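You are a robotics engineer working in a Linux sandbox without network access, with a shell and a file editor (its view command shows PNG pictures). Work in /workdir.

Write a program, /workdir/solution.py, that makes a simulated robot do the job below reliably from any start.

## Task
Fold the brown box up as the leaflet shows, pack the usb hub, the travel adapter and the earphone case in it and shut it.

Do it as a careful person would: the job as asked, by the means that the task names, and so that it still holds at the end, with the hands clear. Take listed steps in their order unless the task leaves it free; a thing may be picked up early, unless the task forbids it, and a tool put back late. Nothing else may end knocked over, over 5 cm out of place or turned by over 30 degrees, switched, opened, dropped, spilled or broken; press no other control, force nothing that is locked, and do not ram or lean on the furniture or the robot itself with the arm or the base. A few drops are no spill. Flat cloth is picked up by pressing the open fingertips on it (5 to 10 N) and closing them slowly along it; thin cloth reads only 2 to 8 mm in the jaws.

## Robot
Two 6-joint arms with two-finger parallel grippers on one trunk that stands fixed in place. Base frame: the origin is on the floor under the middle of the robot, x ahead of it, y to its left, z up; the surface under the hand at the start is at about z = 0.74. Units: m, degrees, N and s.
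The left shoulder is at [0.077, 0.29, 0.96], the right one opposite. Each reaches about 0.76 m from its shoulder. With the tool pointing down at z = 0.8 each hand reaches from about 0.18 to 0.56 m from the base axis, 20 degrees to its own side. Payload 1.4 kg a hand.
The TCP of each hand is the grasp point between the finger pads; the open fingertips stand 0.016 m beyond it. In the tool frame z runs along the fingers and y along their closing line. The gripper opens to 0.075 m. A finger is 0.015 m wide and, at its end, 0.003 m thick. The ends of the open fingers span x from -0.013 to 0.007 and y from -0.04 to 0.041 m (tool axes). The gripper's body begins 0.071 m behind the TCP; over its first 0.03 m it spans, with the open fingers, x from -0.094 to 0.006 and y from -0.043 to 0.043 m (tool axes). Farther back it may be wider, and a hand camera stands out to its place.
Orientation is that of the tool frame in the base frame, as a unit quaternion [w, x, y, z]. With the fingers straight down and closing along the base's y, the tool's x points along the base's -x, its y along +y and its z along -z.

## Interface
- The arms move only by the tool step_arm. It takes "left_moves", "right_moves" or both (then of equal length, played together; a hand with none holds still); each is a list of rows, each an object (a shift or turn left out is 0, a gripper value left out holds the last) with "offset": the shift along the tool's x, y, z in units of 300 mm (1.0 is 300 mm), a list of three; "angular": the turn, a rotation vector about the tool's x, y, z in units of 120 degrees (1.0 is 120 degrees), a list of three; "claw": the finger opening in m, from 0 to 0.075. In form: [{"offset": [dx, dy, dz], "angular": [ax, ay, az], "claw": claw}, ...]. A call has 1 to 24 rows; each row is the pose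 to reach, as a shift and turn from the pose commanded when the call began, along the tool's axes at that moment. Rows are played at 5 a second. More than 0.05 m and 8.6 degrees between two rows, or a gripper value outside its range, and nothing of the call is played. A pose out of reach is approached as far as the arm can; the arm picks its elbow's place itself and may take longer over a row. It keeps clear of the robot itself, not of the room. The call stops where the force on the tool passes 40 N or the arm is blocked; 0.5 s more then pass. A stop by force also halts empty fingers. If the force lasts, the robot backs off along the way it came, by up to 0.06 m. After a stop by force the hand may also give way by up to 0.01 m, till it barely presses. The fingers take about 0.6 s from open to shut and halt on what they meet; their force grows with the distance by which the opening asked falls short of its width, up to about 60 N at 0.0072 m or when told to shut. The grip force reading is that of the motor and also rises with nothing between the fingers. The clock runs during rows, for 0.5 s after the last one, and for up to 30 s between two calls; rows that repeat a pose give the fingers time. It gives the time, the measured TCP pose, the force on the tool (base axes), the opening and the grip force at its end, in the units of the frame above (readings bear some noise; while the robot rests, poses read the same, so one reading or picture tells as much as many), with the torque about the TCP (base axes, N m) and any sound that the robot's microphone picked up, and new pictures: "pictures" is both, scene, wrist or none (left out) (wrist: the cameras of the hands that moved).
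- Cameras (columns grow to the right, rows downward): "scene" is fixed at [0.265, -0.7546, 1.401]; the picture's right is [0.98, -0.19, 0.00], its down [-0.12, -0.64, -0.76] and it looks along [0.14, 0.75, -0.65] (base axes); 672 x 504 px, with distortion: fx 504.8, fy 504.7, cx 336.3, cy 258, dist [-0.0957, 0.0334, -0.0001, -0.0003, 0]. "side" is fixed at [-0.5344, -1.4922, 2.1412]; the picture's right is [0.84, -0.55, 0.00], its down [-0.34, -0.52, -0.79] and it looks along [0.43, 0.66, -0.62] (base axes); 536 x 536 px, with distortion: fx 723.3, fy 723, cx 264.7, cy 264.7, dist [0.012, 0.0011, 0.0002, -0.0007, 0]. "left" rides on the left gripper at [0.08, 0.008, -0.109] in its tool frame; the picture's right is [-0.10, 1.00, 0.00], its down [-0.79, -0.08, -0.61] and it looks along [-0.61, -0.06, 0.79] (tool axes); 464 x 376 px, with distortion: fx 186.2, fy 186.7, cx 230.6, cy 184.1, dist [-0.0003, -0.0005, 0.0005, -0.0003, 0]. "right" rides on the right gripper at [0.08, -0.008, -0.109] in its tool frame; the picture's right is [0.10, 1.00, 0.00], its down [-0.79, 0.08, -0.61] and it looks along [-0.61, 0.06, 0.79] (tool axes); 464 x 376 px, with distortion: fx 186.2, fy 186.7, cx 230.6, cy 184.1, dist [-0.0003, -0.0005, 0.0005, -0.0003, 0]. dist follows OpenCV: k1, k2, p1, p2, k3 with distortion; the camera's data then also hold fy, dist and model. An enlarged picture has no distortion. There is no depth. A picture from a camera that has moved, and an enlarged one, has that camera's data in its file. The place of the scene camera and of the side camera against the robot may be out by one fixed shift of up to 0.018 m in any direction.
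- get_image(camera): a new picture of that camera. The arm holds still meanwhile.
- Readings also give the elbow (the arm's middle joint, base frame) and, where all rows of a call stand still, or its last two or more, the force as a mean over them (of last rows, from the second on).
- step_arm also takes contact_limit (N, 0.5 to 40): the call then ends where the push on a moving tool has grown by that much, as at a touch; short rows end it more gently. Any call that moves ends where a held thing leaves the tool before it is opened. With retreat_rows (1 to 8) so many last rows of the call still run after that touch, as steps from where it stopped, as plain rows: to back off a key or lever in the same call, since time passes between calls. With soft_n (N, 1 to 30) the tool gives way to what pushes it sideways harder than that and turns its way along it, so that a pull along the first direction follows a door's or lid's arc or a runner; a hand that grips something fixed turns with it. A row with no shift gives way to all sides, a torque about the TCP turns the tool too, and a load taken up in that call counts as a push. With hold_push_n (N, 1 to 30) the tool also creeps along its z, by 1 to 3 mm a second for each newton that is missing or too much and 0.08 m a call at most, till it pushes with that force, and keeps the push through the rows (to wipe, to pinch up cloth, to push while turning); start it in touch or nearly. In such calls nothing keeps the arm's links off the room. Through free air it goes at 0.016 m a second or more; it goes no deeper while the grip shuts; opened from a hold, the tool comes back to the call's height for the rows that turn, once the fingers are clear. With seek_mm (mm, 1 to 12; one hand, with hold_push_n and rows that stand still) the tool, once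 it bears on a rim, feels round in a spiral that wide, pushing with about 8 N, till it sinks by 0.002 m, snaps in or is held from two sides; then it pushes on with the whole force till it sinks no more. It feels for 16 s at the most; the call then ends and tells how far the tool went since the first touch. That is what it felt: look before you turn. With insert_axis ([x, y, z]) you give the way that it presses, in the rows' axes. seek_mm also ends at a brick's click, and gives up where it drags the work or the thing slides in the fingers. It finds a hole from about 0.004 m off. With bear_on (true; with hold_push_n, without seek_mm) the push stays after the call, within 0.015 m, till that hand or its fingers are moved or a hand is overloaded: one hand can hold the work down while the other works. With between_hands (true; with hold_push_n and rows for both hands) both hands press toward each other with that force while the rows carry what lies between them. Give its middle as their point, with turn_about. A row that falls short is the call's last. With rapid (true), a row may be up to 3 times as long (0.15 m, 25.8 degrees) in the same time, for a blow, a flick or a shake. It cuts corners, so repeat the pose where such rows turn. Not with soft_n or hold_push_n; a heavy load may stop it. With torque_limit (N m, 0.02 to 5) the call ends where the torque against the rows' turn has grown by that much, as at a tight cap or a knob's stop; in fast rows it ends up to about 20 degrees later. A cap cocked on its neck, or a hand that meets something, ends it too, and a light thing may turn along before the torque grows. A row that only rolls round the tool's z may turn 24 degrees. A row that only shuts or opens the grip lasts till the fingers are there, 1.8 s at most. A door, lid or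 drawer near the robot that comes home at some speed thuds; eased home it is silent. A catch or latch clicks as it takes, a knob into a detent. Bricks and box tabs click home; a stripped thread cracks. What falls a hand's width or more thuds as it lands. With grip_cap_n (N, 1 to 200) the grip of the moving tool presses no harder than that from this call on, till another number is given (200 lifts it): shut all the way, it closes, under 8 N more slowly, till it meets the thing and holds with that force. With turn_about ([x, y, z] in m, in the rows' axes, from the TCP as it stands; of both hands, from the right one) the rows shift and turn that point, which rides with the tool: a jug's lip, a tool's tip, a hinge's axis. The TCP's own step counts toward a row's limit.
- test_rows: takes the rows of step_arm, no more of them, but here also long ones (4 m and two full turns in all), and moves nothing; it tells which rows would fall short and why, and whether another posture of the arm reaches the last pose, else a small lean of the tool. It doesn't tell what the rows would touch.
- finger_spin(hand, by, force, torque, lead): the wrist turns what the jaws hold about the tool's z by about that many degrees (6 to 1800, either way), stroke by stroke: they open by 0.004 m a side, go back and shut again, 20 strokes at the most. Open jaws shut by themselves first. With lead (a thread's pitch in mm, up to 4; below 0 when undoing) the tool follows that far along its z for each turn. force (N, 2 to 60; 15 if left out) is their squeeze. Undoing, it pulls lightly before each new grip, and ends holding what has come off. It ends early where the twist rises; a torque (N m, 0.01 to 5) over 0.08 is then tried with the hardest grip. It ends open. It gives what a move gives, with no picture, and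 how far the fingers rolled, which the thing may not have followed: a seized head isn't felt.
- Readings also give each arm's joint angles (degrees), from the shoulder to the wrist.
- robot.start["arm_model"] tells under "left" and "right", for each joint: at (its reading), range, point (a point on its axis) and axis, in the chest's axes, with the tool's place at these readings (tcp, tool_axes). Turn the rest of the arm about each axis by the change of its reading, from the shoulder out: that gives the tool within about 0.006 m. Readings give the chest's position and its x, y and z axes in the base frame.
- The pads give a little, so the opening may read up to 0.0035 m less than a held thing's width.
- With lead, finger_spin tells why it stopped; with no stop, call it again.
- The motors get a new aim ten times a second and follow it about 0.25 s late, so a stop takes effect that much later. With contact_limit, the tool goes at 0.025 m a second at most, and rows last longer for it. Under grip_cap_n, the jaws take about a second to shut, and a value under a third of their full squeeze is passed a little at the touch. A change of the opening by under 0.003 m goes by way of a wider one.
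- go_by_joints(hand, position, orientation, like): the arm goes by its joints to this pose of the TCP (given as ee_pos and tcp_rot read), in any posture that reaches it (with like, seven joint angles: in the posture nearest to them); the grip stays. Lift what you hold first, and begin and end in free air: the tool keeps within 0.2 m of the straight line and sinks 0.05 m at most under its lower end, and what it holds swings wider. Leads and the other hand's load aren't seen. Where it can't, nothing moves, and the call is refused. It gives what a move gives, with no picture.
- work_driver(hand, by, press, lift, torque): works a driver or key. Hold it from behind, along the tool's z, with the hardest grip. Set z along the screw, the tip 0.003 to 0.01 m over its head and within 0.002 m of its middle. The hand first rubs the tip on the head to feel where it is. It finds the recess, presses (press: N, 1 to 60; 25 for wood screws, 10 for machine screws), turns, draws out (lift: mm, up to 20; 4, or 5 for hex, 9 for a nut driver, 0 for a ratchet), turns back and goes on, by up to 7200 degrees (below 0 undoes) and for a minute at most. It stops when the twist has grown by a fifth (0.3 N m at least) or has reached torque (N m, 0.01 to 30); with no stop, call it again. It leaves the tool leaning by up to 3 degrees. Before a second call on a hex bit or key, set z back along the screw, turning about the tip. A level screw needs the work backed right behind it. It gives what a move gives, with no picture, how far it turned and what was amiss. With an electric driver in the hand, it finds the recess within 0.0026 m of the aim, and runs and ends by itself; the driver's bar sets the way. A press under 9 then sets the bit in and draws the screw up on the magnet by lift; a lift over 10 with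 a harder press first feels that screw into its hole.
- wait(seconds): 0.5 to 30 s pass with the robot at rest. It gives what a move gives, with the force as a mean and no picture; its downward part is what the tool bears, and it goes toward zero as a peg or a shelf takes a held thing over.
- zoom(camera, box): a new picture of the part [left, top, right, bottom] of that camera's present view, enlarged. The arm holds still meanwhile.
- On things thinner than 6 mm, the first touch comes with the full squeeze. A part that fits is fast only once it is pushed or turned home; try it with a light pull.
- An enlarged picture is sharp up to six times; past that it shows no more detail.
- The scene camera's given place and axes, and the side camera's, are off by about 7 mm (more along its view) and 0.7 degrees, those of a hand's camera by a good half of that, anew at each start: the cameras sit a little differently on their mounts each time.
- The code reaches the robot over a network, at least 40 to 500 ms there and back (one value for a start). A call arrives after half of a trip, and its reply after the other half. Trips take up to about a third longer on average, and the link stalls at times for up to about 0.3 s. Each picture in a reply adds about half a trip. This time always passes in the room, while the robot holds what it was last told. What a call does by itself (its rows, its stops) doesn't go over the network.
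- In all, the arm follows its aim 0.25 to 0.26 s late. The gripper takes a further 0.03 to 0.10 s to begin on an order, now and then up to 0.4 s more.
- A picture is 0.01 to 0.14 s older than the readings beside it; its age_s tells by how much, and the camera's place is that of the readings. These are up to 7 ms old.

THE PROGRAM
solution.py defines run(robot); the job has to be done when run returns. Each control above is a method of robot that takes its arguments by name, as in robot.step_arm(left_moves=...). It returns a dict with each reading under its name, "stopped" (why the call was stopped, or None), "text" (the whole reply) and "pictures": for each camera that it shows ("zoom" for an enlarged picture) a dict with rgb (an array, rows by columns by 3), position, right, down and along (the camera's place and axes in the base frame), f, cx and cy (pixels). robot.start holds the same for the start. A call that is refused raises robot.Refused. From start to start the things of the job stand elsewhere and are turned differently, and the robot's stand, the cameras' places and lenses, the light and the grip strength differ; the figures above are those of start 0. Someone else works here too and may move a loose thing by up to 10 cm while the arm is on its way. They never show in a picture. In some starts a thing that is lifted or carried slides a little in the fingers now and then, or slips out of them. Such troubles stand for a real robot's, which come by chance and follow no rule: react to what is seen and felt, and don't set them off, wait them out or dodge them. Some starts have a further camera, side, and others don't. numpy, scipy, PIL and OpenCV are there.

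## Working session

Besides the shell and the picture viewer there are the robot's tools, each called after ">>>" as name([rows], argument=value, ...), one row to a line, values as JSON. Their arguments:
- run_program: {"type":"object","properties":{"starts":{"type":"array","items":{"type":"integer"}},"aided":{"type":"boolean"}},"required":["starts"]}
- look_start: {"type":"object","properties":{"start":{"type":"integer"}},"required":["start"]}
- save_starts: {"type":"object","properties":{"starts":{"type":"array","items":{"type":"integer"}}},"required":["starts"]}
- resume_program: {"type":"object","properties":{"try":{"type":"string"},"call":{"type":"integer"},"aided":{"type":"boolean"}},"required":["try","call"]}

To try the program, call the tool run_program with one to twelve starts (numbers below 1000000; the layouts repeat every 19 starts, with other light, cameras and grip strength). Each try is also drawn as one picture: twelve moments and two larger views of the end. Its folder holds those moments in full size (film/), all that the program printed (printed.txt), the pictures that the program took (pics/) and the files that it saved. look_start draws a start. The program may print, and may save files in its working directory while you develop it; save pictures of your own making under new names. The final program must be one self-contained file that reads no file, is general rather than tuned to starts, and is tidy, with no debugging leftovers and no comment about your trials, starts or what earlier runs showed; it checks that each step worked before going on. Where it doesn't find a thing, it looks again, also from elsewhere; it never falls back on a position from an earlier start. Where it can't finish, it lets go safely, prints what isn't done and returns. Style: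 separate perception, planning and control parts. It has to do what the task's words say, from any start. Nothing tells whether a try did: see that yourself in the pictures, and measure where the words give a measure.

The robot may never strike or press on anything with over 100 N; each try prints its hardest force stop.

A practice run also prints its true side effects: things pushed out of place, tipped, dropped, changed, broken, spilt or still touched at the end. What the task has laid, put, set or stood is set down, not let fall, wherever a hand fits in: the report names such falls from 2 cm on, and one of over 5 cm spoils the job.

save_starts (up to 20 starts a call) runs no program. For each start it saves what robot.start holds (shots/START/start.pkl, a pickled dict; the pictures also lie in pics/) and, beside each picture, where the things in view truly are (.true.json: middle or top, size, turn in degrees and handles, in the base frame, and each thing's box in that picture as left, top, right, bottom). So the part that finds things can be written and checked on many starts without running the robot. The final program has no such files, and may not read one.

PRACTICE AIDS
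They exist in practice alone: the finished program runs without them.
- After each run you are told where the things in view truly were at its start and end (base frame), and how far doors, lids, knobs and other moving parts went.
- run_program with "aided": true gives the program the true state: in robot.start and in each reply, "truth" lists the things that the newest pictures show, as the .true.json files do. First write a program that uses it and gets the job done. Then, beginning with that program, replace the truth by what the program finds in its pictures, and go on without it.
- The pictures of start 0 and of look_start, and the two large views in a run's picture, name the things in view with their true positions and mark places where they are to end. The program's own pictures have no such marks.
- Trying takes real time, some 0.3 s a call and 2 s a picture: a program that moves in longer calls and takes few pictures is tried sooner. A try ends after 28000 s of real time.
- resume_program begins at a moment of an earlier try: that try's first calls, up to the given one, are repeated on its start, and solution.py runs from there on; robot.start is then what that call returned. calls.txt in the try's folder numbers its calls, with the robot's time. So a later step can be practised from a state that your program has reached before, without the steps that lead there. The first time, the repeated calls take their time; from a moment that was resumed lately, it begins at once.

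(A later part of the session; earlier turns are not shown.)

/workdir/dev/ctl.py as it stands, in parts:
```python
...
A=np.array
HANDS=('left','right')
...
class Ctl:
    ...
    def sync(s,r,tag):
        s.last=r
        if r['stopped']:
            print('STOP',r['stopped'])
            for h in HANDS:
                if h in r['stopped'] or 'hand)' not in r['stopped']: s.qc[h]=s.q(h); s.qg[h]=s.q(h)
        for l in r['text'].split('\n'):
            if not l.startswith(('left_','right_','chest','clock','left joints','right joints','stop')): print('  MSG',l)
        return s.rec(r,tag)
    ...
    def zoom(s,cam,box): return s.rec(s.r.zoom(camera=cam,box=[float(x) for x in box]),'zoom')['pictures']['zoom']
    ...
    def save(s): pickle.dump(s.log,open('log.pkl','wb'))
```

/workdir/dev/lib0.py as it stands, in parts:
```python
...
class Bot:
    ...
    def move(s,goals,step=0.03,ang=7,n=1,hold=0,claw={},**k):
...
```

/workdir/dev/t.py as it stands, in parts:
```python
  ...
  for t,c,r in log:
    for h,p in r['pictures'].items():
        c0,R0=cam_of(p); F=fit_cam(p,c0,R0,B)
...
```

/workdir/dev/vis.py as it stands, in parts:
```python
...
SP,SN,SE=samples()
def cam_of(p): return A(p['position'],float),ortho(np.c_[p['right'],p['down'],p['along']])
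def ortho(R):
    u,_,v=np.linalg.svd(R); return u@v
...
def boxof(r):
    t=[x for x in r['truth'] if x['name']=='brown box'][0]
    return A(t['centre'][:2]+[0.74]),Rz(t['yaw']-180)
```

View /workdir/pics/a.png

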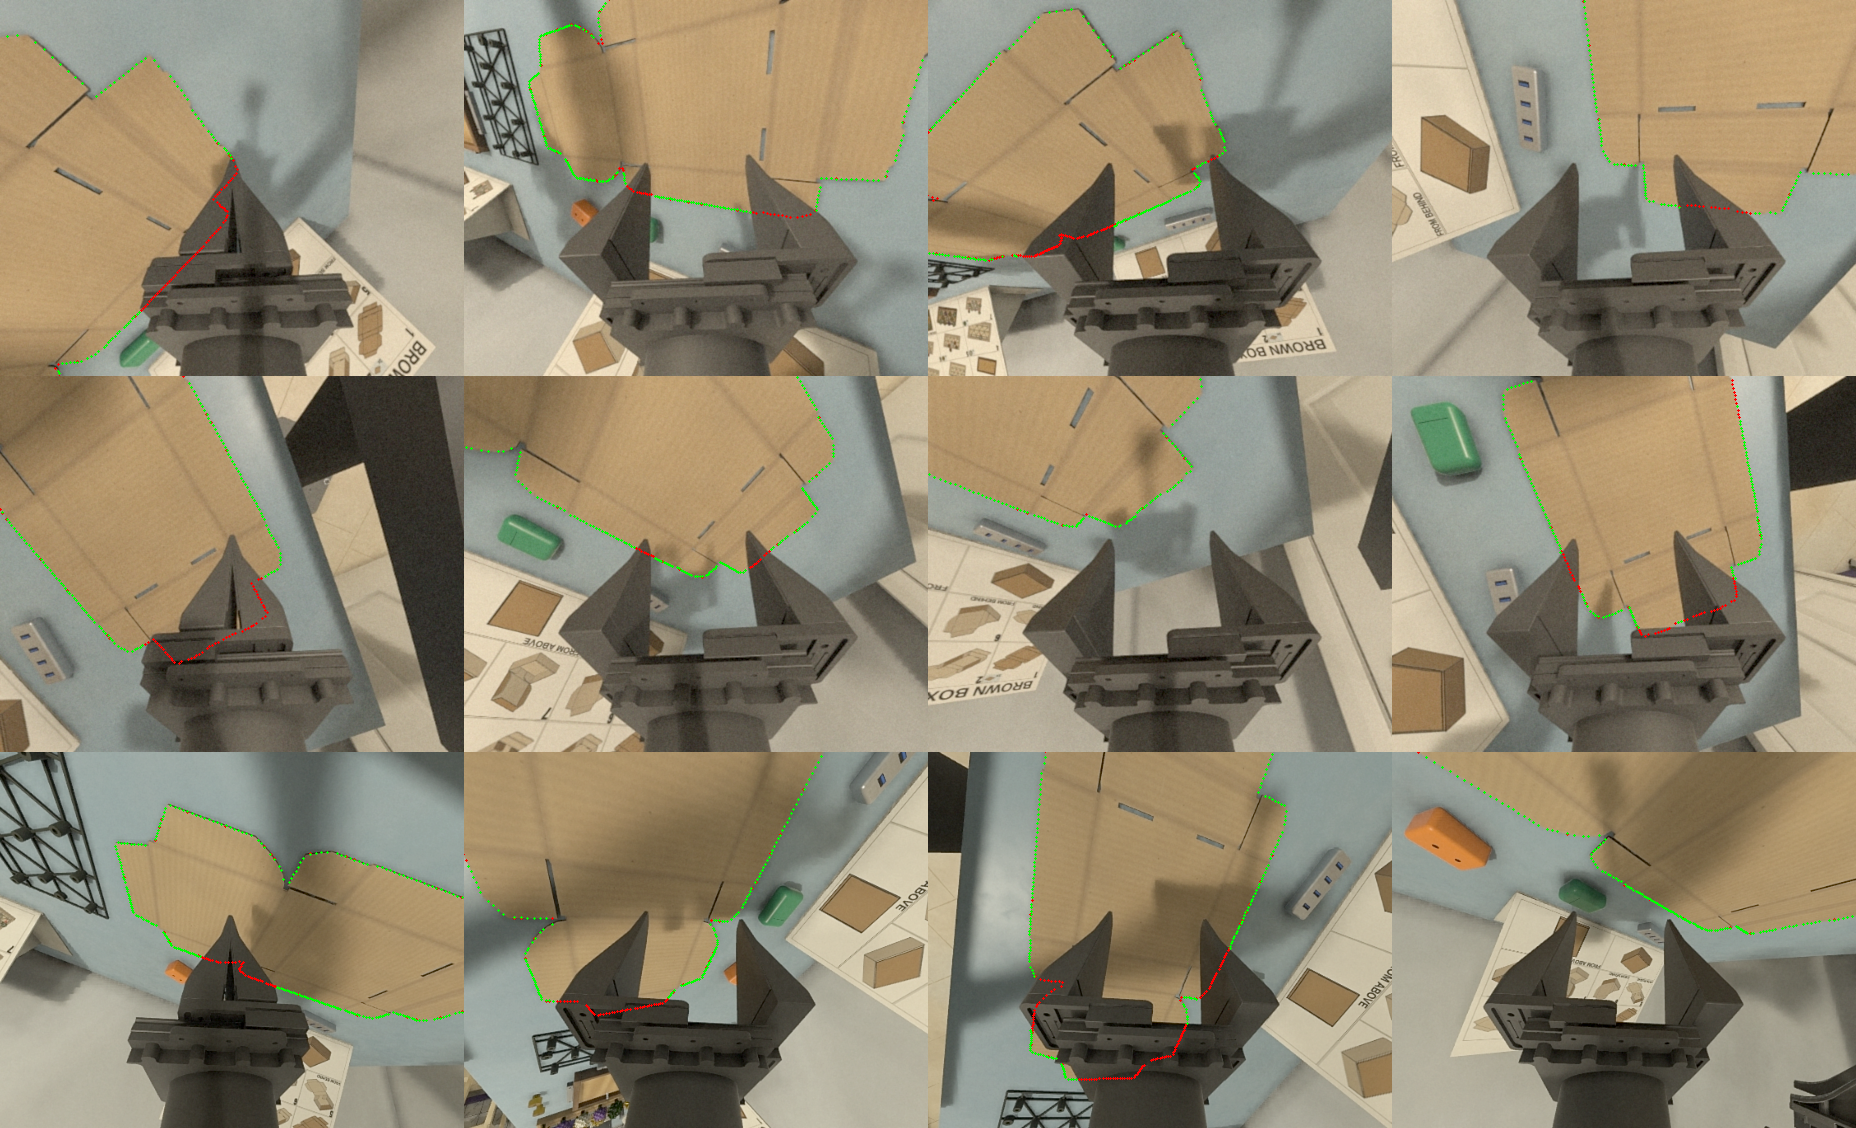

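```bash
cd /workdir/dev; cat > t2.py <<'EOF'
from vis import *
from scipy.optimize import least_squares
import sys
np.set_printoptions(precision=2)
D=pickle.load(open('cal.pkl','rb'))
def mount(r,p,h):
    x=A(r[h+'_ee_pos']); Q=q2R(r[h+'_tcp_rot']); c,R=cam_of(p); return Q.T@(c-x),Q.T@R
for run,st,B in (('007_start0',0,(A([0.357,-0.037,0.74]),-6)),('007_start4',4,(A([0.392,0.022,0.74]),6))):
  s=pickle.load(open(f'../shots/{st}/start.pkl','rb'))
  K={h:Kin(s['arm_model'][h]) for h in HANDS}
  dat={}
  for h in HANDS:
    M=[mount(r,p,h) for r,p,F,c in D[run,h]]; mc=np.mean([m[0] for m in M],0); mR=ortho(np.mean([m[1] for m in M],0))
    if st==0: print(h,mc*1000,np.array2string(mR,precision=4))
    dat[h]=[]
    for r,p,F,c in D[run,h]:
        c0,R0=cam_of(p); Q=R0@mR.T; x=c0-Q@mc
        q=K[h].ik(x,Q,c[h][1])[0]
        _,_,J,P,Ax=K[h].fk(q,True)
        m=[(P[1]+P[2])/2,(P[2]+P[3])/2,P[4],x+Q@[-0.044,0,-0.1]]; ms=[1.4,1.0,0.7,0.9]; first=[2,3,4,6]
        tau=np.zeros(6)
        for mm,w,f in zip(m,ms,first):
            for j in range(f): tau[j]+=Ax[j]@np.cross(mm-P[j],[0,0,-9.81*w])
        dat[h].append((q,tau,np.sign(c[h][0]-q),F,mc,mR))
  for mode in ('o','og','ob','ogb','ogs','ogt','ogbst'):
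    def res(x,rep=False):
        out=[]; bp=B[0]+np.r_[x[0:2],0]; dB=Rz(np.degrees(x[2])); E=[]
        for i,h in enumerate(HANDS):
            y=x[3+i*36:3+(i+1)*36]
            for q,tau,sg,F,mc,mR in dat[h]:
                qq=q+y[:6]+('g' in mode)*y[12:18]*tau+('b' in mode)*y[18:24]*sg+('s' in mode)*y[24:30]*(q-np.radians([30,30,90,50,90,30]))
                p,R=K[h].fk(qq)
                if 't' in mode:
                    T=Rv(y[33:36]); o=K[h].pt[0]; p=o+T@(p-o)+y[30:33]; R=T@R
                c=p+R@(mc+y[6:9]); Rc=R@Rv(y[9:12])@mR
                ct=bp+dB@(F['c']-B[0]); Rt=dB@F['R']
                e=np.r_[ct-c,rv(Rt@Rc.T)]; E.append(e)
                out.append(np.linalg.cholesky(np.linalg.inv(np.linalg.inv(F['H'])*0.3**2+np.diag([0.0003**2]*3+[0.001**2]*3))).T@e)
            out.append(y/np.r_[[.1]*6,[.005]*3,[.01]*3,[.02]*6,[.01]*6,[.03]*6,[.01]*3,[.05]*3])
        out.append(x[:3]/[.0004,.0004,.005])
        if rep: return A(E)
        return np.concatenate(out)
    S=least_squares(res,np.zeros(75),x_scale=0.01,max_nfev=8); E=res(S.x,True)
    print(run,mode,'cost',round(S.cost),'rms mm',E[:,:3].std(0)*1000,'deg',np.degrees(E[:,3:].std(0)))
    if mode in('o','og','ogb','ogbst'):
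      for i,h in enumerate(HANDS):
        y=S.x[3+i*36:3+(i+1)*36]
        print('   ',h,'off',np.degrees(y[:6]),'cam',y[6:9]*1000,np.degrees(y[9:12]),'g',np.degrees(y[12:18]),'b',np.degrees(y[18:24]),'s',y[24:30]*100,'t',y[30:33]*1000,np.degrees(y[33:]))
EOF
time python3 t2.py
```

```text
left [  80.06    7.33 -109.06] [[-0.0993 -0.7866 -0.6095]
 [ 0.9951 -0.0783 -0.0611]
 [ 0.0004 -0.6125  0.7904]]
right [  80.56   -7.96 -109.46] [[ 0.0955 -0.7871 -0.6094]
 [ 0.9954  0.0756  0.0584]
 [ 0.0001 -0.6122  0.7907]]
007_start0 o cost 1426 rms mm [1.4  1.27 1.08] deg [0.3  0.32 0.24]
    left off [ 1.03 -0.02  0.72 -0.46  1.11  0.64] cam [ 4.94 -0.49 -2.01] [ 0.06 -0.4   0.02] g [-0.  0. -0.  0. -0.  0.] b [ 0.  0.  0.  0.  0. -0.] s [ 0.  0.  0. -0. -0. -0.] t [0. 0. 0.] [-0.  0. -0.]
    right off [-0.17 -0.09  0.98  0.5   1.92  2.7 ] cam [-1.68 -0.43 -1.86] [-0.05 -0.08  0.04] g [0. 0. 0. 0. 0. 0.] b [0. 0. 0. 0. 0. 0.] s [0. 0. 0. 0. 0. 0.] t [0. 0. 0.] [0. 0. 0.]
007_start0 og cost 1083 rms mm [1.25 1.26 0.98] deg [0.26 0.26 0.25]
    left off [ 0.91 -0.19 -1.01 -0.38  1.09  0.47] cam [ 4.48 -0.68  0.47] [ 0.05 -0.39  0.02] g [ 0.   -0.01  0.3   0.66  0.32  0.15] b [-0.  0. -0.  0.  0.  0.] s [ 0. -0. -0.  0. -0.  0.] t [-0. -0. -0.] [-0.  0. -0.]
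    right off [-0.17 -0.46  1.09  0.78  1.96  2.77] cam [-1.67 -0.34 -0.14] [-0.05 -0.05  0.04] g [-0.    0.03 -0.11  0.63 -0.38  0.03] b [0. 0. 0. 0. 0. 0.] s [0. 0. 0. 0. 0. 0.] t [0. 0. 0.] [0. 0. 0.]
007_start0 ob cost 748 rms mm [1.13 0.89 0.86] deg [0.23 0.25 0.14]
007_start0 ogb cost 535 rms mm [0.89 0.89 0.79] deg [0.19 0.2  0.15]
    left off [ 0.78  0.24 -0.64 -0.42  1.1   0.41] cam [ 4.9  -0.52 -1.44] [ 0.08 -0.45  0.02] g [ 0.   -0.01  0.18  0.51  0.13 -0.02] b [-0.2  -0.09 -0.09 -0.08 -0.14 -0.07] s [ 0.  0. -0.  0.  0. -0.] t [ 0. -0.  0.] [ 0. -0.  0.]
    right off [-0.09  0.02 -0.6   0.48  2.04  2.81] cam [-2.53 -0.05 -1.69] [-0.06  0.12  0.03] g [-0.   -0.    0.27  0.3  -1.39 -0.03] b [-0.25 -0.22 -0.2  -0.24 -0.26 -0.15] s [0. 0. 0. 0. 0. 0.] t [0. 0. 0.] [0. 0. 0.]
007_start0 ogs cost 876 rms mm [1.11 1.03 0.94] deg [0.26 0.24 0.23]
007_start0 ogt cost 474 rms mm [1.23 0.96 0.66] deg [0.15 0.23 0.21]
007_start0 ogbst cost 93 rms mm [0.82 0.5  0.33] deg [0.07 0.18 0.07]
    left off [ 0.32  1.13 -0.69 -0.42  0.54  0.56] cam [ 4.8  -0.09 -1.82] [ 0.15 -0.47  0.01] g [-0.   -0.07  0.18  0.47  0.25 -0.02] b [-0.15 -0.1  -0.09 -0.08 -0.12 -0.1 ] s [-0.83  0.68 -0.13  0.02 -0.08  0.06] t [ 1.56  1.19 -0.25] [ 0.36 -0.58 -0.08]
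    right off [0.35 1.57 0.75 0.4  1.56 2.81] cam [-2.65 -0.42 -2.43] [-0.01 -0.01  0.04] g [ 0.   -0.09  0.13  0.24 -0.29 -0.01] b [-0.19 -0.13 -0.03 -0.12 -0.16 -0.15] s [-0.19  0.54 -0.89 -0.49 -0.85  0.03] t [ 9.18  1.58 -2.2 ] [ 0.2  -1.44  0.09]
007_start4 o cost 3551 rms mm [2.17 2.23 2.33] deg [0.33 0.42 0.25]
    left off [-2.02  3.   -3.6   7.11  1.33  0.34] cam [-3.79 -0.68  3.8 ] [-0.07 -0.22  0.01] g [-0. -0.  0.  0. -0. -0.] b [ 0.  0. -0. -0.  0.  0.] s [ 0. -0. -0.  0. -0.  0.] t [0. 0. 0.] [ 0.  0. -0.]
    right off [ 1.93 -0.49  2.03 -4.95 -0.43 -0.08] cam [  5.32   0.82 -10.14] [-0.   -0.31 -0.03] g [0. 0. 0. 0. 0. 0.] b [0. 0. 0. 0. 0. 0.] s [0. 0. 0. 0. 0. 0.] t [0. 0. 0.] [0. 0. 0.]
007_start4 og cost 2828 rms mm [2.2  2.08 2.19] deg [0.3  0.42 0.26]
    left off [-1.77  3.25 -5.89  7.29  1.24  0.37] cam [-3.97 -0.79  6.81] [-0.11 -0.23  0.01] g [-0.   -0.04  0.35  0.85  0.95 -0.01] b [-0. -0.  0. -0.  0. -0.] s [-0.  0.  0.  0. -0. -0.] t [-0.  0. -0.] [ 0. -0.  0.]
    right off [ 1.81 -3.32  1.65 -4.46 -0.34  0.01] cam [ 4.59  0.73 -4.67] [-0.04 -0.3  -0.03] g [0.   0.17 0.19 0.58 1.43 0.03] b [0. 0. 0. 0. 0. 0.] s [0. 0. 0. 0. 0. 0.] t [0. 0. 0.] [0. 0. 0.]
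007_start4 ob cost 2845 rms mm [2.04 1.85 2.19] deg [0.31 0.41 0.16]
007_start4 ogb cost 2307 rms mm [2.04 1.65 2.13] deg [0.28 0.38 0.16]
    left off [-1.87  3.29 -6.99  7.41  1.28  0.17] cam [-4.19 -1.04  6.37] [ 0.03 -0.25  0.02] g [-0.   -0.02  0.5   0.98  1.26  0.01] b [-0.22  0.    0.22  0.24  0.04 -0.16] s [-0.  0. -0.  0.  0.  0.] t [-0. -0.  0.] [-0.  0. -0.]
    right off [ 1.75 -2.89  1.57 -4.39 -0.32  0.04] cam [ 4.66  0.89 -5.28] [-0.08 -0.25 -0.03] g [0.   0.15 0.15 0.42 0.52 0.08] b [-0.13 -0.05 -0.12 -0.09 -0.12 -0.08] s [0. 0. 0. 0. 0. 0.] t [0. 0. 0.] [0. 0. 0.]
007_start4 ogs cost 1992 rms mm [1.76 1.59 1.95] deg [0.25 0.32 0.25]
007_start4 ogt cost 1789 rms mm [1.7  1.62 1.45] deg [0.23 0.34 0.23]
007_start4 ogbst cost 877 rms mm [1.32 1.24 1.21] deg [0.16 0.19 0.12]
    left off [ 0.51 10.74 -6.67  6.55  0.76  0.33] cam [-3.58 -0.19  3.96] [ 0.21 -0.36 -0.  ] g [-0.   -0.93  0.88  1.17  0.48  0.01] b [-0.13 -0.18  0.07  0.09  0.01 -0.15] s [-1.27 12.7  -0.12  1.2  -0.74  0.04] t [20.54  3.08 -3.65] [ 0.34 -0.75 -0.13]
    right off [-0.25  2.28 -0.05 -4.54 -1.13  0.46] cam [ 4.67  0.77 -7.03] [ 0.05 -0.29 -0.03] g [-0.   -0.09  0.13  0.21 -0.15  0.01] b [-0.19 -0.03 -0.04 -0.03 -0.15 -0.11] s [-0.23 -0.05 -1.16 -0.73 -0.73  0.01] t [-16.07  -0.77   1.78] [-0.16 -1.38 -0.06]
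real	0m46.782s
user	0m55.439s
sys	0m0.097s
```

```bash
cd /workdir/dev; cat > t2.py <<'EOF'
from vis import *
import sys
np.set_printoptions(precision=2)
D=pickle.load(open('cal.pkl','rb'))
def mount(r,p,h):
    x=A(r[h+'_ee_pos']); Q=q2R(r[h+'_tcp_rot']); c,R=cam_of(p); return Q.T@(c-x),Q.T@R
def sk(v): return A([[0,-v[2],v[1]],[v[2],0,-v[0]],[-v[1],v[0],0]])
for run,st,B in (('007_start0',0,(A([0.357,-0.037,0.74]),-6)),('007_start4',4,(A([0.392,0.022,0.74]),6))):
  s=pickle.load(open(f'../shots/{st}/start.pkl','rb'))
  for h in HANDS:
    K=Kin(s['arm_model'][h])
    M=[mount(r,p,h) for r,p,F,c in D[run,h]]; mc=np.mean([m[0] for m in M],0); mR=ortho(np.mean([m[1] for m in M],0))
    dat=[]
    for r,p,F,c in D[run,h]:
        c0,R0=cam_of(p); Q=R0@mR.T; x=c0-Q@mc
        q=K.ik(x,Q,c[h][1])[0]
        if np.abs(q-c[h][1]).max()>0.1: continue
        _,_,J,P,Ax=K.fk(q,True)
        m=[(P[1]+P[2])/2,(P[2]+P[3])/2,P[4],x+Q@[-0.044,0,-0.1]]; ms=[1.4,1.0,0.7,0.9]; first=[2,3,4,6]
        tau=np.zeros(6)
        for mm,w,f in zip(m,ms,first):
            for j in range(f): tau[j]+=Ax[j]@np.cross(mm-P[j],[0,0,-9.81*w])
        dat.append((q,tau,np.sign(c[h][0]-q),F))
    print(run,h,len(dat))
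    names=dict(o=6,c=6,g=6,b=6,B=1,s=6,t=3,r=3,l=2,w=6,z=12)
    for mode in ('oc','ocB','ocBt','ocBr','ocBtr','ocBtg','ocBtrg','ocBtrgl','ocBtrgs','ocBtrgw','ocBtrgz','ocbtrg'):
        sig=np.concatenate([{'o':[.15]*6,'c':[.005]*3+[.01]*3,'g':[.01]*6,'b':[.005]*6,'B':[.005],'s':[.02]*6,'t':[.02]*3,'r':[.02]*3,'l':[.005]*2,'w':[.01]*6,'z':[.01]*12}[k] for k in mode])
        def res(x,rep=False):
            y={k:np.zeros(n) for k,n in names.items()}; i=0
            for k in mode: y[k]=x[i:i+names[k]]; i+=names[k]
            out=[];E=[]
            for q,tau,sg,F in dat:
                qq=q+y['o']+y['g']*tau+(y['b']+y['B'])*sg+y['s']*(q-np.radians([30,30,90,50,90,30]))+y['z'][:6]*np.sin(q)+y['z'][6:]*np.cos(q)
                p,R,_,P,Ax=K.fk(qq,True)
                p=p+y['l'][0]*(P[2]-P[1])/.264+y['l'][1]*(P[3]-P[2])/.25
                for j in range(1,4):
                    T=Rv(np.cross(Ax[j],[0,0,1])*y['w'][j-1]+A([0,0,1])*y['w'][j+2]); p=P[j]+T@(p-P[j]); R=T@R
                T=Rv(y['r']); o=K.pt[0]; p=o+T@(p-o)+y['t']; R=T@R
                c=p+R@(mc+y['c'][:3]); Rc=R@Rv(y['c'][3:])@mR
                e=np.r_[F['c']-c,rv(F['R']@Rc.T)]; E.append(e)
                if 'L' not in F: F['L']=np.linalg.cholesky(np.linalg.inv(np.linalg.inv(F['H'])*0.3**2+np.diag([0.0003**2]*3+[0.001**2]*3))).T
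                out.append(F['L']@e)
            if rep: return A(E),y
            return np.concatenate(out+[x/sig])
        x=np.zeros(len(sig))
        for it in range(3):
            r=res(x); J=np.stack([(res(x+e)-r)/1e-6 for e in np.eye(len(x))*1e-6],1); x-=np.linalg.lstsq(J,r,rcond=None)[0]
        E,y=res(x,True)
        print('  ',mode.ljust(9),'cost',round((res(x)**2).sum()/2),'rms mm',E[:,:3].std(0)*1000,'deg',np.degrees(E[:,3:].std(0)))
        if mode in('ocBt','ocBtrg'): print('       ',*[f"{k} {y[k]*(1000 if k in 'tl' else 57.3) if k!='c' else y[k]*np.r_[[1000]*3,[57.3]*3]}" for k in mode])
EOF
time python3 t2.py
```

```text
007_start0 left 16
   oc        cost 545 rms mm [1.2  1.46 0.75] deg [0.22 0.25 0.24]
   ocB       cost 251 rms mm [0.7  1.06 0.74] deg [0.12 0.2  0.18]
   ocBt      cost 216 rms mm [0.84 0.81 0.77] deg [0.12 0.18 0.18]
        o [ 0.42 -0.12  0.79 -0.46  1.13  0.61] c [ 5.03 -0.26 -3.28  0.08 -0.44  0.01] B [-0.16] t [ 2.96  0.12 -1.44]
   ocBr      cost 193 rms mm [0.76 0.94 0.51] deg [0.12 0.22 0.09]
   ocBtr     cost 137 rms mm [0.81 0.7  0.62] deg [0.12 0.18 0.09]
   ocBtg     cost 128 rms mm [0.69 0.77 0.64] deg [0.1  0.13 0.18]
   ocBtrg    cost 71 rms mm [0.68 0.66 0.45] deg [0.09 0.13 0.1 ]
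        o [ 0.38  0.02  0.14 -0.32  0.59  0.62] c [ 4.74 -0.08 -1.29  0.14 -0.44  0.01] B [-0.12] t [ 2.75  0.62 -1.56] r [ 0.23 -0.69 -0.01] g [-0.    0.01  0.07  0.5   0.32  0.  ]
   ocBtrgl   cost 53 rms mm [0.55 0.47 0.52] deg [0.08 0.13 0.09]
   ocBtrgs   cost 45 rms mm [0.53 0.44 0.33] deg [0.06 0.12 0.08]
   ocBtrgw   cost 65 rms mm [0.59 0.66 0.46] deg [0.09 0.13 0.09]
   ocBtrgz   cost 45 rms mm [0.53 0.44 0.34] deg [0.06 0.12 0.08]
   ocbtrg    cost 50 rms mm [0.64 0.6  0.36] deg [0.07 0.12 0.06]
007_start0 right 16
   oc        cost 1705 rms mm [2.09 2.72 1.6 ] deg [0.34 0.38 0.24]
   ocB       cost 1310 rms mm [1.98 2.17 1.43] deg [0.3  0.36 0.15]
   ocBt      cost 433 rms mm [1.48 0.68 1.11] deg [0.3  0.33 0.12]
        o [ 0.28 -0.44  1.63  0.14  1.97  2.62] c [-2.19 -0.36 -2.73 -0.11  0.02  0.03] B [-0.17] t [ 9.42  2.68 -0.2 ]
   ocBr      cost 1053 rms mm [1.95 2.14 1.46] deg [0.14 0.33 0.11]
   ocBtr     cost 136 rms mm [1.18 0.63 0.41] deg [0.14 0.28 0.09]
   ocBtg     cost 315 rms mm [1.26 0.76 1.02] deg [0.26 0.28 0.14]
   ocBtrg    cost 75 rms mm [1.06 0.68 0.37] deg [0.08 0.22 0.08]
        o [0.48 0.74 0.42 0.5  1.61 2.86] c [-2.47 -0.42 -1.55 -0.01  0.    0.03] B [-0.17] t [ 9.27  1.21 -1.64] r [ 0.24 -1.41  0.01] g [ 0.    0.01  0.15  0.34  0.63 -0.  ]
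   ocBtrgl   cost 61 rms mm [1.02 0.47 0.42] deg [0.08 0.22 0.08]
   ocBtrgs   cost 64 rms mm [1.01 0.59 0.39] deg [0.08 0.22 0.08]
   ocBtrgw   cost 70 rms mm [1.06 0.63 0.38] deg [0.09 0.22 0.09]
   ocBtrgz   cost 58 rms mm [1.   0.6  0.35] deg [0.07 0.22 0.08]
   ocbtrg    cost 66 rms mm [1.08 0.7  0.33] deg [0.08 0.23 0.08]
007_start4 left 15
   oc        cost 3776 rms mm [3.33 4.52 4.15] deg [0.44 0.48 0.22]
   ocB       cost 3287 rms mm [3.35 4.11 4.15] deg [0.38 0.5  0.17]
   ocBt      cost 161 rms mm [1.11 0.57 0.54] deg [0.08 0.21 0.11]
        o [ 1.06  0.19 -0.09  6.23  1.46  0.66] c [-3.34 -1.07 -0.19  0.08 -0.29  0.02] B [-0.19] t [27.35  1.59 -7.93]
   ocBr      cost 3203 rms mm [3.31 3.98 4.07] deg [0.34 0.56 0.16]
   ocBtr     cost 152 rms mm [1.15 0.5  0.51] deg [0.09 0.22 0.12]
   ocBtg     cost 125 rms mm [0.96 0.63 0.58] deg [0.07 0.18 0.09]
   ocBtrg    cost 117 rms mm [0.99 0.58 0.55] deg [0.07 0.18 0.09]
        o [ 0.99  0.49 -0.84  6.29  1.27  0.61] c [-3.54 -1.05  1.12  0.1  -0.29  0.02] B [-0.16] t [27.52  1.43 -7.88] r [-0.06 -0.49 -0.02] g [0.   0.   0.13 0.3  0.45 0.  ]
   ocBtrgl   cost 94 rms mm [0.76 0.44 0.64] deg [0.07 0.17 0.09]
   ocBtrgs   cost 95 rms mm [0.82 0.49 0.58] deg [0.08 0.17 0.08]
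   ocBtrgw   cost 106 rms mm [0.84 0.64 0.58] deg [0.07 0.17 0.1 ]
   ocBtrgz   cost 88 rms mm [0.77 0.5  0.57] deg [0.08 0.16 0.07]
   ocbtrg    cost 88 rms mm [0.94 0.55 0.38] deg [0.09 0.15 0.07]
007_start4 right 16
   oc        cost 1937 rms mm [2.39 3.06 2.65] deg [0.45 0.28 0.28]
   ocB       cost 1876 rms mm [2.36 3.06 2.68] deg [0.42 0.25 0.24]
   ocBt      cost 377 rms mm [0.78 0.92 0.88] deg [0.2  0.18 0.2 ]
        o [-0.51  0.82  0.1  -4.38 -0.35  0.24] c [ 5.17  1.01 -6.78  0.   -0.24 -0.04] B [-0.16] t [-18.52   0.17   3.7 ]
   ocBr      cost 1325 rms mm [2.26 2.84 2.14] deg [0.36 0.24 0.22]
   ocBtr     cost 145 rms mm [0.65 0.84 0.54] deg [0.11 0.16 0.11]
   ocBtg     cost 311 rms mm [0.98 0.8  0.81] deg [0.17 0.22 0.2 ]
   ocBtrg    cost 124 rms mm [0.68 0.8  0.42] deg [0.09 0.16 0.11]
        o [-0.43  1.08 -0.11 -3.87 -1.04  0.44] c [ 4.85  0.8  -5.79  0.   -0.3  -0.03] B [-0.13] t [-16.82  -0.1    0.49] r [-0.05 -1.39 -0.01] g [-0.    0.03  0.04  0.22  0.86  0.  ]
   ocBtrgl   cost 78 rms mm [0.54 0.48 0.38] deg [0.09 0.15 0.12]
   ocBtrgs   cost 73 rms mm [0.57 0.53 0.43] deg [0.09 0.14 0.12]
   ocBtrgw   cost 112 rms mm [0.7  0.66 0.39] deg [0.09 0.15 0.11]
   ocBtrgz   cost 74 rms mm [0.56 0.54 0.43] deg [0.09 0.14 0.12]
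   ocbtrg    cost 65 rms mm [0.59 0.72 0.35] deg [0.09 0.1  0.1 ]
real	0m16.977s
user	0m16.906s
sys	0m0.099s
```

```bash
cd /workdir/dev; cat > core.py <<'EOF'
import cv2
import numpy as np

HANDS = ("left", "right")
TABLE_Z = 0.74
MM = 0.001


# ---------------------------------------------------------------- geometry

def vec(*a):
    return np.array(a, float)


def unit(v):
    v = np.asarray(v, float)
    return v / np.linalg.norm(v)


def cross(a, b):
    return vec(a[1] * b[2] - a[2] * b[1], a[2] * b[0] - a[0] * b[2], a[0] * b[1] - a[1] * b[0])


def rot(v):
    """Rotation matrix of a rotation vector."""
    return cv2.Rodrigues(np.asarray(v, float))[0]


def rotvec(R):
    """Rotation vector of a rotation matrix."""
    v = 0.5 * vec(R[2, 1] - R[1, 2], R[0, 2] - R[2, 0], R[1, 0] - R[0, 1])
    s, c = np.linalg.norm(v), 0.5 * (np.trace(R) - 1)
    if s > 1e-6:
        return v * np.arctan2(s, c) / s
    return v if c > 0 else cv2.Rodrigues(R)[0].ravel()


def rx(deg):
    return rot(vec(np.radians(deg), 0, 0))


def ry(deg):
    return rot(vec(0, np.radians(deg), 0))


def rz(deg):
    return rot(vec(0, 0, np.radians(deg)))


def nearest_rotation(M):
    u, _, v = np.linalg.svd(M)
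    return u @ v


def from_quat(q):
    w, x, y, z = unit(q)
    return np.array([[1 - 2 * (y * y + z * z), 2 * (x * y - z * w), 2 * (x * z + y * w)],
                     [2 * (x * y + z * w), 1 - 2 * (x * x + z * z), 2 * (y * z - x * w)],
                     [2 * (x * z - y * w), 2 * (y * z + x * w), 1 - 2 * (x * x + y * y)]])


def to_quat(R):
    v = rotvec(R)
    a = np.linalg.norm(v)
    return [float(np.cos(a / 2))] + (v * 0.5 * np.sinc(a / 2 / np.pi)).tolist()


class Pose:
    """A rigid frame: origin p and axes R."""

    def __init__(self, p, R):
        self.p, self.R = np.asarray(p, float), R

    def __mul__(self, other):
        return Pose(self.p + self.R @ other.p, self.R @ other.R)

    def __call__(self, points):
        return np.asarray(points, float) @ self.R.T + self.p

    def inv(self):
        return Pose(-self.R.T @ self.p, self.R.T)

    def shifted(self, d):
        return Pose(self.p + d, self.R)

    def toward(self, other, t):
        return Pose(self.p + (other.p - self.p) * t, self.R @ rot(rotvec(self.R.T @ other.R) * t))

    def gap(self, other):
        """Distance and angle (degrees) to another frame."""
        return np.linalg.norm(other.p - self.p), np.degrees(np.linalg.norm(rotvec(self.R.T @ other.R)))


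DOWN = np.diag([-1.0, 1.0, -1.0])


# ---------------------------------------------------------------- arm model

JOINTS = [0, 1, 3, 4, 5, 6]
TIP = Pose(vec(0, 0, 0.016), np.eye(3))
HOME_JOINTS = np.radians([25, 25, 90, 55, 90, 0])


class ArmModel:
    """Kinematics as the motors read them, and as the hand camera shows them to be."""

    # joint zeros, base shift, base tilt, sag, link lengths, camera shift, camera turn
    PRIOR = np.r_[0.02, 0.02, 0.02, 0.10, 0.05, 0.05, [0.02] * 3, [0.02] * 3,
                  0.001, 0.002, 0.006, 0.006, [0.003] * 2, [0.004] * 3, [0.006] * 3]

    def __init__(self, model, chest):
        self.zero = np.radians(np.array(model["at"])[JOINTS])
        self.limits = np.radians(np.array(model["range"])[JOINTS])
        self.points = np.array(model["point"])[JOINTS] + chest
        self.axes = np.array([unit(a) for a in np.array(model["axis"])[JOINTS]])
        self.tool = Pose(np.array(model["tcp"]) + chest, nearest_rotation(np.array(model["tool_axes"]).T))
        self.errors = np.zeros(len(self.PRIOR))
        self.mount = None

    def chain(self, q):
        """The TCP, and each joint's point and axis."""
        R, t = np.eye(3), np.zeros(3)
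        points, axes = [], []
        for a, p, d in zip(self.axes, self.points, q - self.zero):
            points.append(R @ p + t)
            axes.append(R @ a)
            R = R @ rot(a * d)
            t = points[-1] - R @ p
        return Pose(t, R) * self.tool, np.array(points), np.array(axes)

    def read_tcp(self, q):
        return self.chain(q)[0]

    def true_tcp(self, q, errors=None):
        e = self.errors if errors is None else errors
        tcp, points, axes = self.chain(q)
        centres = np.array([(points[1] + points[2]) / 2, (points[2] + points[3]) / 2, points[4],
                            tcp(vec(-0.044, 0, -0.1))])
        weights = vec(13.7, 9.8, 6.9, 8.8)
        q = q + e[:6]
        for j in range(1, 5):
            first = min(j - 1, 3)
            lever = weights[first:] @ (centres[first:] - points[j])
            q[j] += e[11 + j] * (axes[j][1] * lever[0] - axes[j][0] * lever[1])
        tcp, points, _ = self.chain(q)
        p = tcp.p + e[16] * unit(points[2] - points[1]) + e[17] * unit(points[3] - points[2])
        tilt = rot(e[9:12])
        return Pose(self.points[0] + tilt @ (p - self.points[0]) + e[6:9], tilt @ tcp.R)

    def tip(self, q):
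        return self.true_tcp(q) * TIP

    def true_mount(self, errors=None):
        e = self.errors if errors is None else errors
        return Pose(self.mount.p + e[18:21], rot(e[21:24]) @ self.mount.R)

    def camera(self, q, errors=None):
        return self.true_tcp(q, errors) * self.true_mount(errors)

    def solve(self, goal, q, forward=None, margin=0.0):
        """Joint angles near q that bring the fingertips (or another frame) to goal, and what is left over."""
        forward = forward or self.tip
        low, high = self.limits[:, 0] + margin, self.limits[:, 1] - margin
        for _ in range(40):
            now = forward(q)
            miss = np.r_[goal.p - now.p, 0.2 * rotvec(goal.R @ now.R.T)]
            if np.linalg.norm(miss) < 2e-5:
                break
            _, points, axes = self.chain(q)
            J = np.vstack([np.cross(axes, now.p - points).T, 0.2 * axes.T])
            step = np.linalg.solve(J.T @ J + 2e-5 * np.eye(6), J.T @ miss)
            q = np.clip(q + step * min(1, 0.3 / np.abs(step).max()), low, high)
        return q, np.linalg.norm(miss)


# ---------------------------------------------------------------- control

class Trouble(Exception):
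    """A step did not work."""


class Arms:
    """Moves both arms along paths of true fingertip poses, making up for the joints' friction."""

    LAG_UP = np.radians([0.60, 1.40, 1.10, 1.35, 1.35, 1.02])
    LAG_DOWN = np.radians([0.65, 1.70, 1.25, 1.45, 1.25, 1.02])
    PLAY = np.radians(0.15)

    def __init__(self, robot):
        self.robot, self.reply = robot, robot.start
        chest = np.round(robot.start["chest position"], 3)
        self.model = {h: ArmModel(robot.start["arm_model"][h], chest) for h in HANDS}
        self.command = {h: self.motors(h) for h in HANDS}
        self.goal = dict(self.command)

    def motors(self, hand):
        r, m = self.reply, self.model[hand]
        read = Pose(r[hand + "_ee_pos"], from_quat(r[hand + "_tcp_rot"]))
        return m.solve(read, np.radians(np.array(r[hand + "_joint angles"])[JOINTS]), m.read_tcp)[0]

    def links(self, hand):
        """The joints' angles behind the gears' play."""
        q = self.motors(hand)
        return q - self.PLAY * np.clip((self.command[hand] - q) / (0.6 * self.LAG_UP), -1, 1)

    def tip(self, hand):
        return self.model[hand].tip(self.links(hand))

    def aim(self, hand):
        return self.model[hand].tip(self.goal[hand])

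    def width(self, hand):
        return self.reply[hand + "_width"]

    def take(self, reply):
        self.reply = reply
        return reply

    def anchor(self, hand):
        """Make the commanded pose a known one."""
        q = self.motors(hand)
        tcp = self.model[hand].read_tcp(q)
        self.take(self.robot.go_by_joints(hand=hand, position=tcp.p.tolist(), orientation=to_quat(tcp.R)))
        self.command[hand] = self.goal[hand] = q

    def commands(self, hand, path, touching):
        at = self.goal[hand] if touching else self.links(hand)
        command, out = self.command[hand], []
        for q in path:
            moves = np.abs(q - at) > np.radians(0.12)
            lag = np.where(q > at, self.LAG_UP, -self.LAG_DOWN)
            if not out:
                out.append(np.where(moves, at + 0.85 * lag, command))
            command, at = np.where(moves, q + lag, command), np.where(moves, q, at)
            out.append(command)
        return out

    def play(self, paths, claw=None, rest=1, touching=(), **options):
        """Run joint paths, one row a point."""
        claw = claw or {}
        todo = {h: self.commands(h, path, h in touching) for h, path in paths.items()}
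        rows = [{h: self.command[h] for h in todo}]
        for i in range(max(map(len, todo.values())) + rest):
            a, b = rows[-1], {h: c[min(i, len(c) - 1)] for h, c in todo.items()}
            gaps = [self.model[h].read_tcp(a[h]).gap(self.model[h].read_tcp(b[h])) for h in todo]
            n = int(max(max(d / 0.044, t / 7.8) for d, t in gaps)) + 1
            rows += [{h: a[h] + (b[h] - a[h]) * (k + 1) / n for h in todo} for k in range(n)]
        for i in range(1, len(rows), 24):
            part, moves = rows[i:i + 24], {}
            for h in todo:
                back = self.model[h].read_tcp(self.command[h]).inv()
                steps = [back * self.model[h].read_tcp(row[h]) for row in part]
                moves[h + "_moves"] = [{"offset": (s.p / 0.3).tolist(),
                                        "angular": (np.degrees(rotvec(s.R)) / 120).tolist(),
                                        **({"claw": claw[h]} if h in claw else {})} for s in steps]
            stopped = self.take(self.robot.step_arm(**moves, **options))["stopped"]
            self.command.update(part[-1])
            if stopped:
                for h in todo:
                    self.command[h] = self.goal[h] = self.motors(h)
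                raise Trouble(stopped)
        self.goal.update({h: path[-1] for h, path in paths.items()})

    def follow(self, ways, step=0.02, turn=6.0, **options):
        """Move fingertips through lists of poses; the lists of two hands are played in step."""
        ways = {h: w if isinstance(w, list) else [w] for h, w in ways.items()}
        count = max(map(len, ways.values()))
        ways = {h: [self.aim(h)] + w + [w[-1]] * (count - len(w)) for h, w in ways.items()}
        paths = {h: [self.goal[h]] for h in ways}
        for i in range(count):
            gaps = [w[i].gap(w[i + 1]) for w in ways.values()]
            n = int(max(max(d / step, t / turn) for d, t in gaps)) + 1
            for h, w in ways.items():
                for k in range(n):
                    q, miss = self.model[h].solve(w[i].toward(w[i + 1], (k + 1) / n), paths[h][-1], margin=0.05)
                    if miss > 0.004:
                        raise Trouble("a pose is out of the %s arm's reach (%d, %s, %s)" % (h, i, miss, np.degrees(q)))
                    paths[h].append(q)
        self.play({h: p[1:] for h, p in paths.items()}, **options)

    def settle(self, hand, within=0.0012, tries=3):
        """Take out what friction has left of the last free move."""
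        for _ in range(tries):
            if self.tip(hand).gap(self.aim(hand))[0] < within:
                return
            miss = self.goal[hand] - self.links(hand)
            lag = np.where(miss > 0, self.LAG_UP, -self.LAG_DOWN)
            ahead = self.command[hand] - self.links(hand)
            command = np.where(ahead * np.sign(miss) > 0.6 * np.abs(lag), self.command[hand] + miss,
                               self.goal[hand] + 0.9 * lag)
            self.send(hand, np.where(np.abs(miss) > np.radians(0.12), command, self.command[hand]))

    def send(self, hand, command):
        m = self.model[hand]
        s = m.read_tcp(self.command[hand]).inv() * m.read_tcp(command)
        rows = [{"offset": (s.p * k / 0.3).tolist(), "angular": (np.degrees(rotvec(s.R)) * k / 120).tolist()}
                for k in (0.5, 1, 1)]
        self.take(self.robot.step_arm(**{hand + "_moves": rows}))
        self.command[hand] = command

    def grip(self, hand, width, rows=4, **options):
        self.take(self.robot.step_arm(**{hand + "_moves": [{"claw": width}] * rows}, **options))
EOF
cat > mkcal.py <<'EOF'
from core import *
import pickle
np.set_printoptions(precision=2,suppress=True,linewidth=200)
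D=pickle.load(open('cal.pkl','rb'))
out={}
for run,st in (('007_start0',0),('007_start4',4)):
  s=pickle.load(open(f'../shots/{st}/start.pkl','rb'))
  for h in HANDS:
    m=ArmModel(s['arm_model'][h],vec(0,0,.96)); M=[];C=[]
    for r,p,F,c in D[run,h]:
        C.append(Pose(p['position'],nearest_rotation(np.c_[p['right'],p['down'],p['along']])))
        M.append(Pose(r[h+'_ee_pos'],from_quat(r[h+'_tcp_rot'])).inv()*C[-1])
    m.mount=Pose(np.mean([x.p for x in M],0),nearest_rotation(np.mean([x.R for x in M],0)))
    dat=[]
    for (r,p,F,c),cam in zip(D[run,h],C):
        q=m.solve(cam*m.mount.inv(),c[h][1],m.read_tcp)[0]
        if np.abs(q-c[h][1]).max()>0.1: continue
        q=q-Arms.PLAY*np.clip((c[h][0]-q)/(0.6*Arms.LAG_UP),-1,1)
        dat.append((q,F,np.linalg.cholesky(np.linalg.inv(np.linalg.inv(F['H'])*0.3**2+np.diag([0.0003**2]*3+[0.001**2]*3))).T))
    def res(x):
        o=[]
        for q,F,L in dat:
            c=m.camera(q,x); o.append(L@np.r_[F['c']-c.p,rotvec(F['R']@c.R.T)])
        return np.concatenate(o+[x/m.PRIOR])
    x=m.errors.copy()
    for it in range(4):
        r=res(x); J=np.stack([(res(x+e)-r)/1e-6 for e in np.eye(len(x))*1e-6],1); x-=np.linalg.lstsq(J,r,rcond=None)[0]
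    m.errors=x; q=np.radians(np.array(s[h+'_joint angles'])[JOINTS])
    print(run,h,(res(x)**2).sum()/2,x/m.PRIOR,'start tcp err',(m.true_tcp(q).p-m.read_tcp(q).p)*1000,'cam',x[18:21]*1000,np.sqrt(np.diag(np.linalg.inv(J.T@J)))[18:21]*1000)
    out[st,h]=(x,m.mount)
pickle.dump(out,open('calib.pkl','wb'))
EOF
python3 mkcal.py
cat > dbg.py <<'EOF'
from core import *
import pickle,os,sys
from PIL import Image
np.set_printoptions(precision=1,suppress=True,linewidth=200)
SHORT={'right side':'Rs','left side':'Ls','right front ear':'Rfe','left front ear':'Lfe','right back ear':'Rbe','left back ear':'Lbe','front wall':'fw','wall top':'top','inner wall':'in','back wall':'bw','lid':'lid','right lid wing':'Rw','left lid wing':'Lw','lid flap':'flap'}
class Spy:
    """wraps the robot; counts calls, keeps the truth"""
    def __init__(s,robot):
        s._r=robot; s.start=robot.start; s.Refused=robot.Refused; s.n=0; s.truth={}; s.fresh=set(); s.note(robot.start)
    def note(s,r):
        s.fresh=set()
        for t in r.get('truth',[]): s.truth[t['name']]=t; s.fresh.add(t['name'])
        for l in r['text'].split('\n'):
            if not l.startswith(('left_','right_','chest','clock','left joints','right joints','stops so','a new pic')) and 'of its own' not in l and l.strip(): print('  MSG',s.n,l[:200])
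    def __getattr__(s,k):
        def f(**a):
            r=getattr(s._r,k)(**a); s.n+=1; s.note(r); return r
        return f
    def box(s):
        t=s.truth['brown box']; return Pose(t['centre'][:2]+[TABLE_Z],rz(t['yaw']-180))
    def state(s):
        t=s.truth.get('brown box')
        if t is None: return ''
        return f"box {t['centre']} {(t['yaw'])%360-180:.0f} tilt {t['tilt']} "+' '.join(f"{v}={s.truth['brown box '+k]['now']:.0f}" for k,v in SHORT.items() if 'brown box '+k in s.fresh and abs(s.truth['brown box '+k]['now'])>0.4)
class Lab:
    def __init__(s,robot,st=None,resume=None):
        s.r=Spy(robot); s.shots=[]; s.base=0
        if resume:
            d=pickle.load(open(resume,'rb')); 
            if 'arm_model' not in robot.start: robot.start['arm_model']=d['arm_model']
            s.a=Arms(s.r); s.a.model=d['model']; s.a.command=d['command']; s.a.goal=d['goal']; s.B=d['B']; s.r.n=d['n']; s.r.truth={**d['truth'],**s.r.truth}; s.cams=d['cams']
        else:
            s.a=Arms(s.r); cal=pickle.load(open('/workdir/dev/calib.pkl','rb'))
            for h in HANDS:
                s.a.model[h].errors,s.a.model[h].mount=cal[st,h]; s.a.anchor(h)
            s.B=s.r.box(); s.cams={k:{x:y for x,y in v.items() if x!='rgb'} for k,v in robot.start['pictures'].items()}
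    def mark(s,name):
        pickle.dump(dict(model=s.a.model,command=s.a.command,goal=s.a.goal,B=s.B,n=s.r.n,truth=s.r.truth,cams=s.cams,arm_model=s.r.start['arm_model']),open(f'at_{s.r.n}.pkl','wb')); print('MARK',name,s.r.n)
    def P(s,x,y,z,R): return s.B*Pose(vec(x,y,z)*MM,R)
    def say(s,tag='',hands=HANDS):
        o=f'[{s.r.n}] {tag}: '
        for h in hands:
            t=s.B.inv()*s.a.tip(h); g=s.B.inv()*s.a.aim(h); o+=f"{h[0]} {t.p*1000} e{(t.p-g.p)*1000} F{np.round(s.a.reply[h+'_wrist_force']).astype(int)} w{s.a.width(h)*1000:.1f} "
        print(o+s.r.state())
    def view(s,cam='scene',at=(0,0,20),half=0.17,tag=''):
        p=s.cams[cam]; Q=s.B(vec(*at)*MM)-p['position']; z=Q@p['along']; u=p['cx']+p['f']*(Q@p['right'])/z; v=p['cy']+p['f']*(Q@p['down'])/z; w=p['f']*half/z
        W,H=2*p['cx'],2*p['cy']; u=np.clip(u,w,W-w-10); v=np.clip(v,w*.75,H-w*.75-14)
        s.keep(s.r.zoom(camera=cam,box=[float(u-w),float(v-w*.75),float(u+w),float(v+w*.75)])['pictures']['zoom']['rgb'],tag)
    def hand(s,h,tag=''): s.keep(s.r.get_image(camera=h)['pictures'][h]['rgb'],tag)
    def keep(s,im,tag):
        im=im.astype(np.float32); im=np.clip(255*(im/max(60,np.percentile(im,99)))**0.8,0,255).astype(np.uint8)
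        im=cv2.resize(im,(500,375),interpolation=cv2.INTER_AREA); cv2.putText(im,f'{s.r.n} {tag}',(4,16),0,0.55,(255,255,0),1); s.shots.append(im)
    def done(s):
        if not s.shots: return
        c=min(4,len(s.shots)) if len(s.shots)>6 else min(3,len(s.shots)); S=s.shots+[s.shots[0]*0]*(-len(s.shots)%c)
        im=Image.fromarray(np.vstack([np.hstack(S[i:i+c]) for i in range(0,len(S),c)])); im.save('sheet.png')
        try: im.save('/workdir/pics/last.png')
        except Exception as e: print(e)
def guarded(f):
    def run(robot):
        import traceback
        box=[]
        try: f(robot,box)
        except Exception: print(traceback.format_exc()[-700:])
        for L in box: L.done()
    return run
EOF
cat > exp.py <<'EOF'
from dbg import *
@guarded
def run(robot,keep):
    L=Lab(robot,0); keep.append(L); a=L.a; P=L.P
    RH=rx(20)@DOWN
    RS=rx(-10)@rz(90)@DOWN
    a.follow({'right':P(0,-60,60,RH),'left':P(120,90,120,rz(45)@DOWN)},claw={'left':0,'right':0})
    a.follow({'right':P(0,-60,15,RH),'left':P(142,50,15,RS)}); a.settle('left'); a.settle('right'); L.say('above')
    a.follow({'right':P(0,-60,-8,RH),'left':P(142,50,-2,RS)},step=0.005); L.view(); L.say('down')
    L.mark('down')
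    for x in (136,131,127):
        a.follow({'left':P(x,50,-2,RS)},step=0.003,touching=['left']); L.say('push')
    L.hand('left'); L.view()
    for ang in (5,10,20,30,45,60):
        t=np.radians(ang); r=47
        a.follow({'left':P(81.5+r*np.cos(t),50,r*np.sin(t),RS)},step=0.003,touching=['left']); L.say(f'lift {ang}')
        if ang in (20,60): L.hand('left'); L.view()
    L.say()
EOF
```

```text
007_start0 left 78.82616263241232 [ 0.17 -0.15  0.68 -0.03  0.21  0.22  0.3  -0.08 -0.23  0.29 -0.5  -0.17  0.11 -0.58  1.54  0.55 -0.17 -1.29  1.16  0.   -0.64  0.49 -1.22 -0.01] start tcp err [-0.02  0.1  -5.18] cam [ 4.65  0.   -2.54] [0.15 0.77 0.38]
007_start0 right 71.47764371650271 [ 0.2   0.87  0.49  0.1   0.56  0.99  0.54  0.11 -0.16  0.18 -1.22  0.2  -0.16  0.58  0.99  1.19 -0.59 -0.72 -0.62 -0.12 -0.92  0.06  0.03  0.15] start tcp err [ 2.69 -2.   -6.64] cam [-2.47 -0.47 -3.69] [0.13 0.73 0.48]
007_start4 left 105.6230978532291 [ 0.43  0.03 -0.29  1.1   0.45  0.2   1.56 -0.05 -0.39  0.03 -0.32 -0.43  0.25  0.5   1.19  1.24 -0.96 -0.89 -0.92 -0.21  0.03  0.35 -0.78  0.  ] start tcp err [ 7.49 17.85 -6.03] cam [-3.7  -0.83  0.13] [0.15 0.73 0.41]
007_start4 right 96.3195085726511 [-0.19  0.94  0.49 -0.7  -0.34  0.16 -0.67  0.1  -0.02 -0.1  -1.06 -0.19  0.45 -0.92  0.69  1.63 -0.93 -1.21  1.14  0.26 -2.02 -0.06 -0.82 -0.04] start tcp err [-3.32  8.87 -5.63] cam [ 4.58  1.04 -8.07] [0.12 0.76 0.47]
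```

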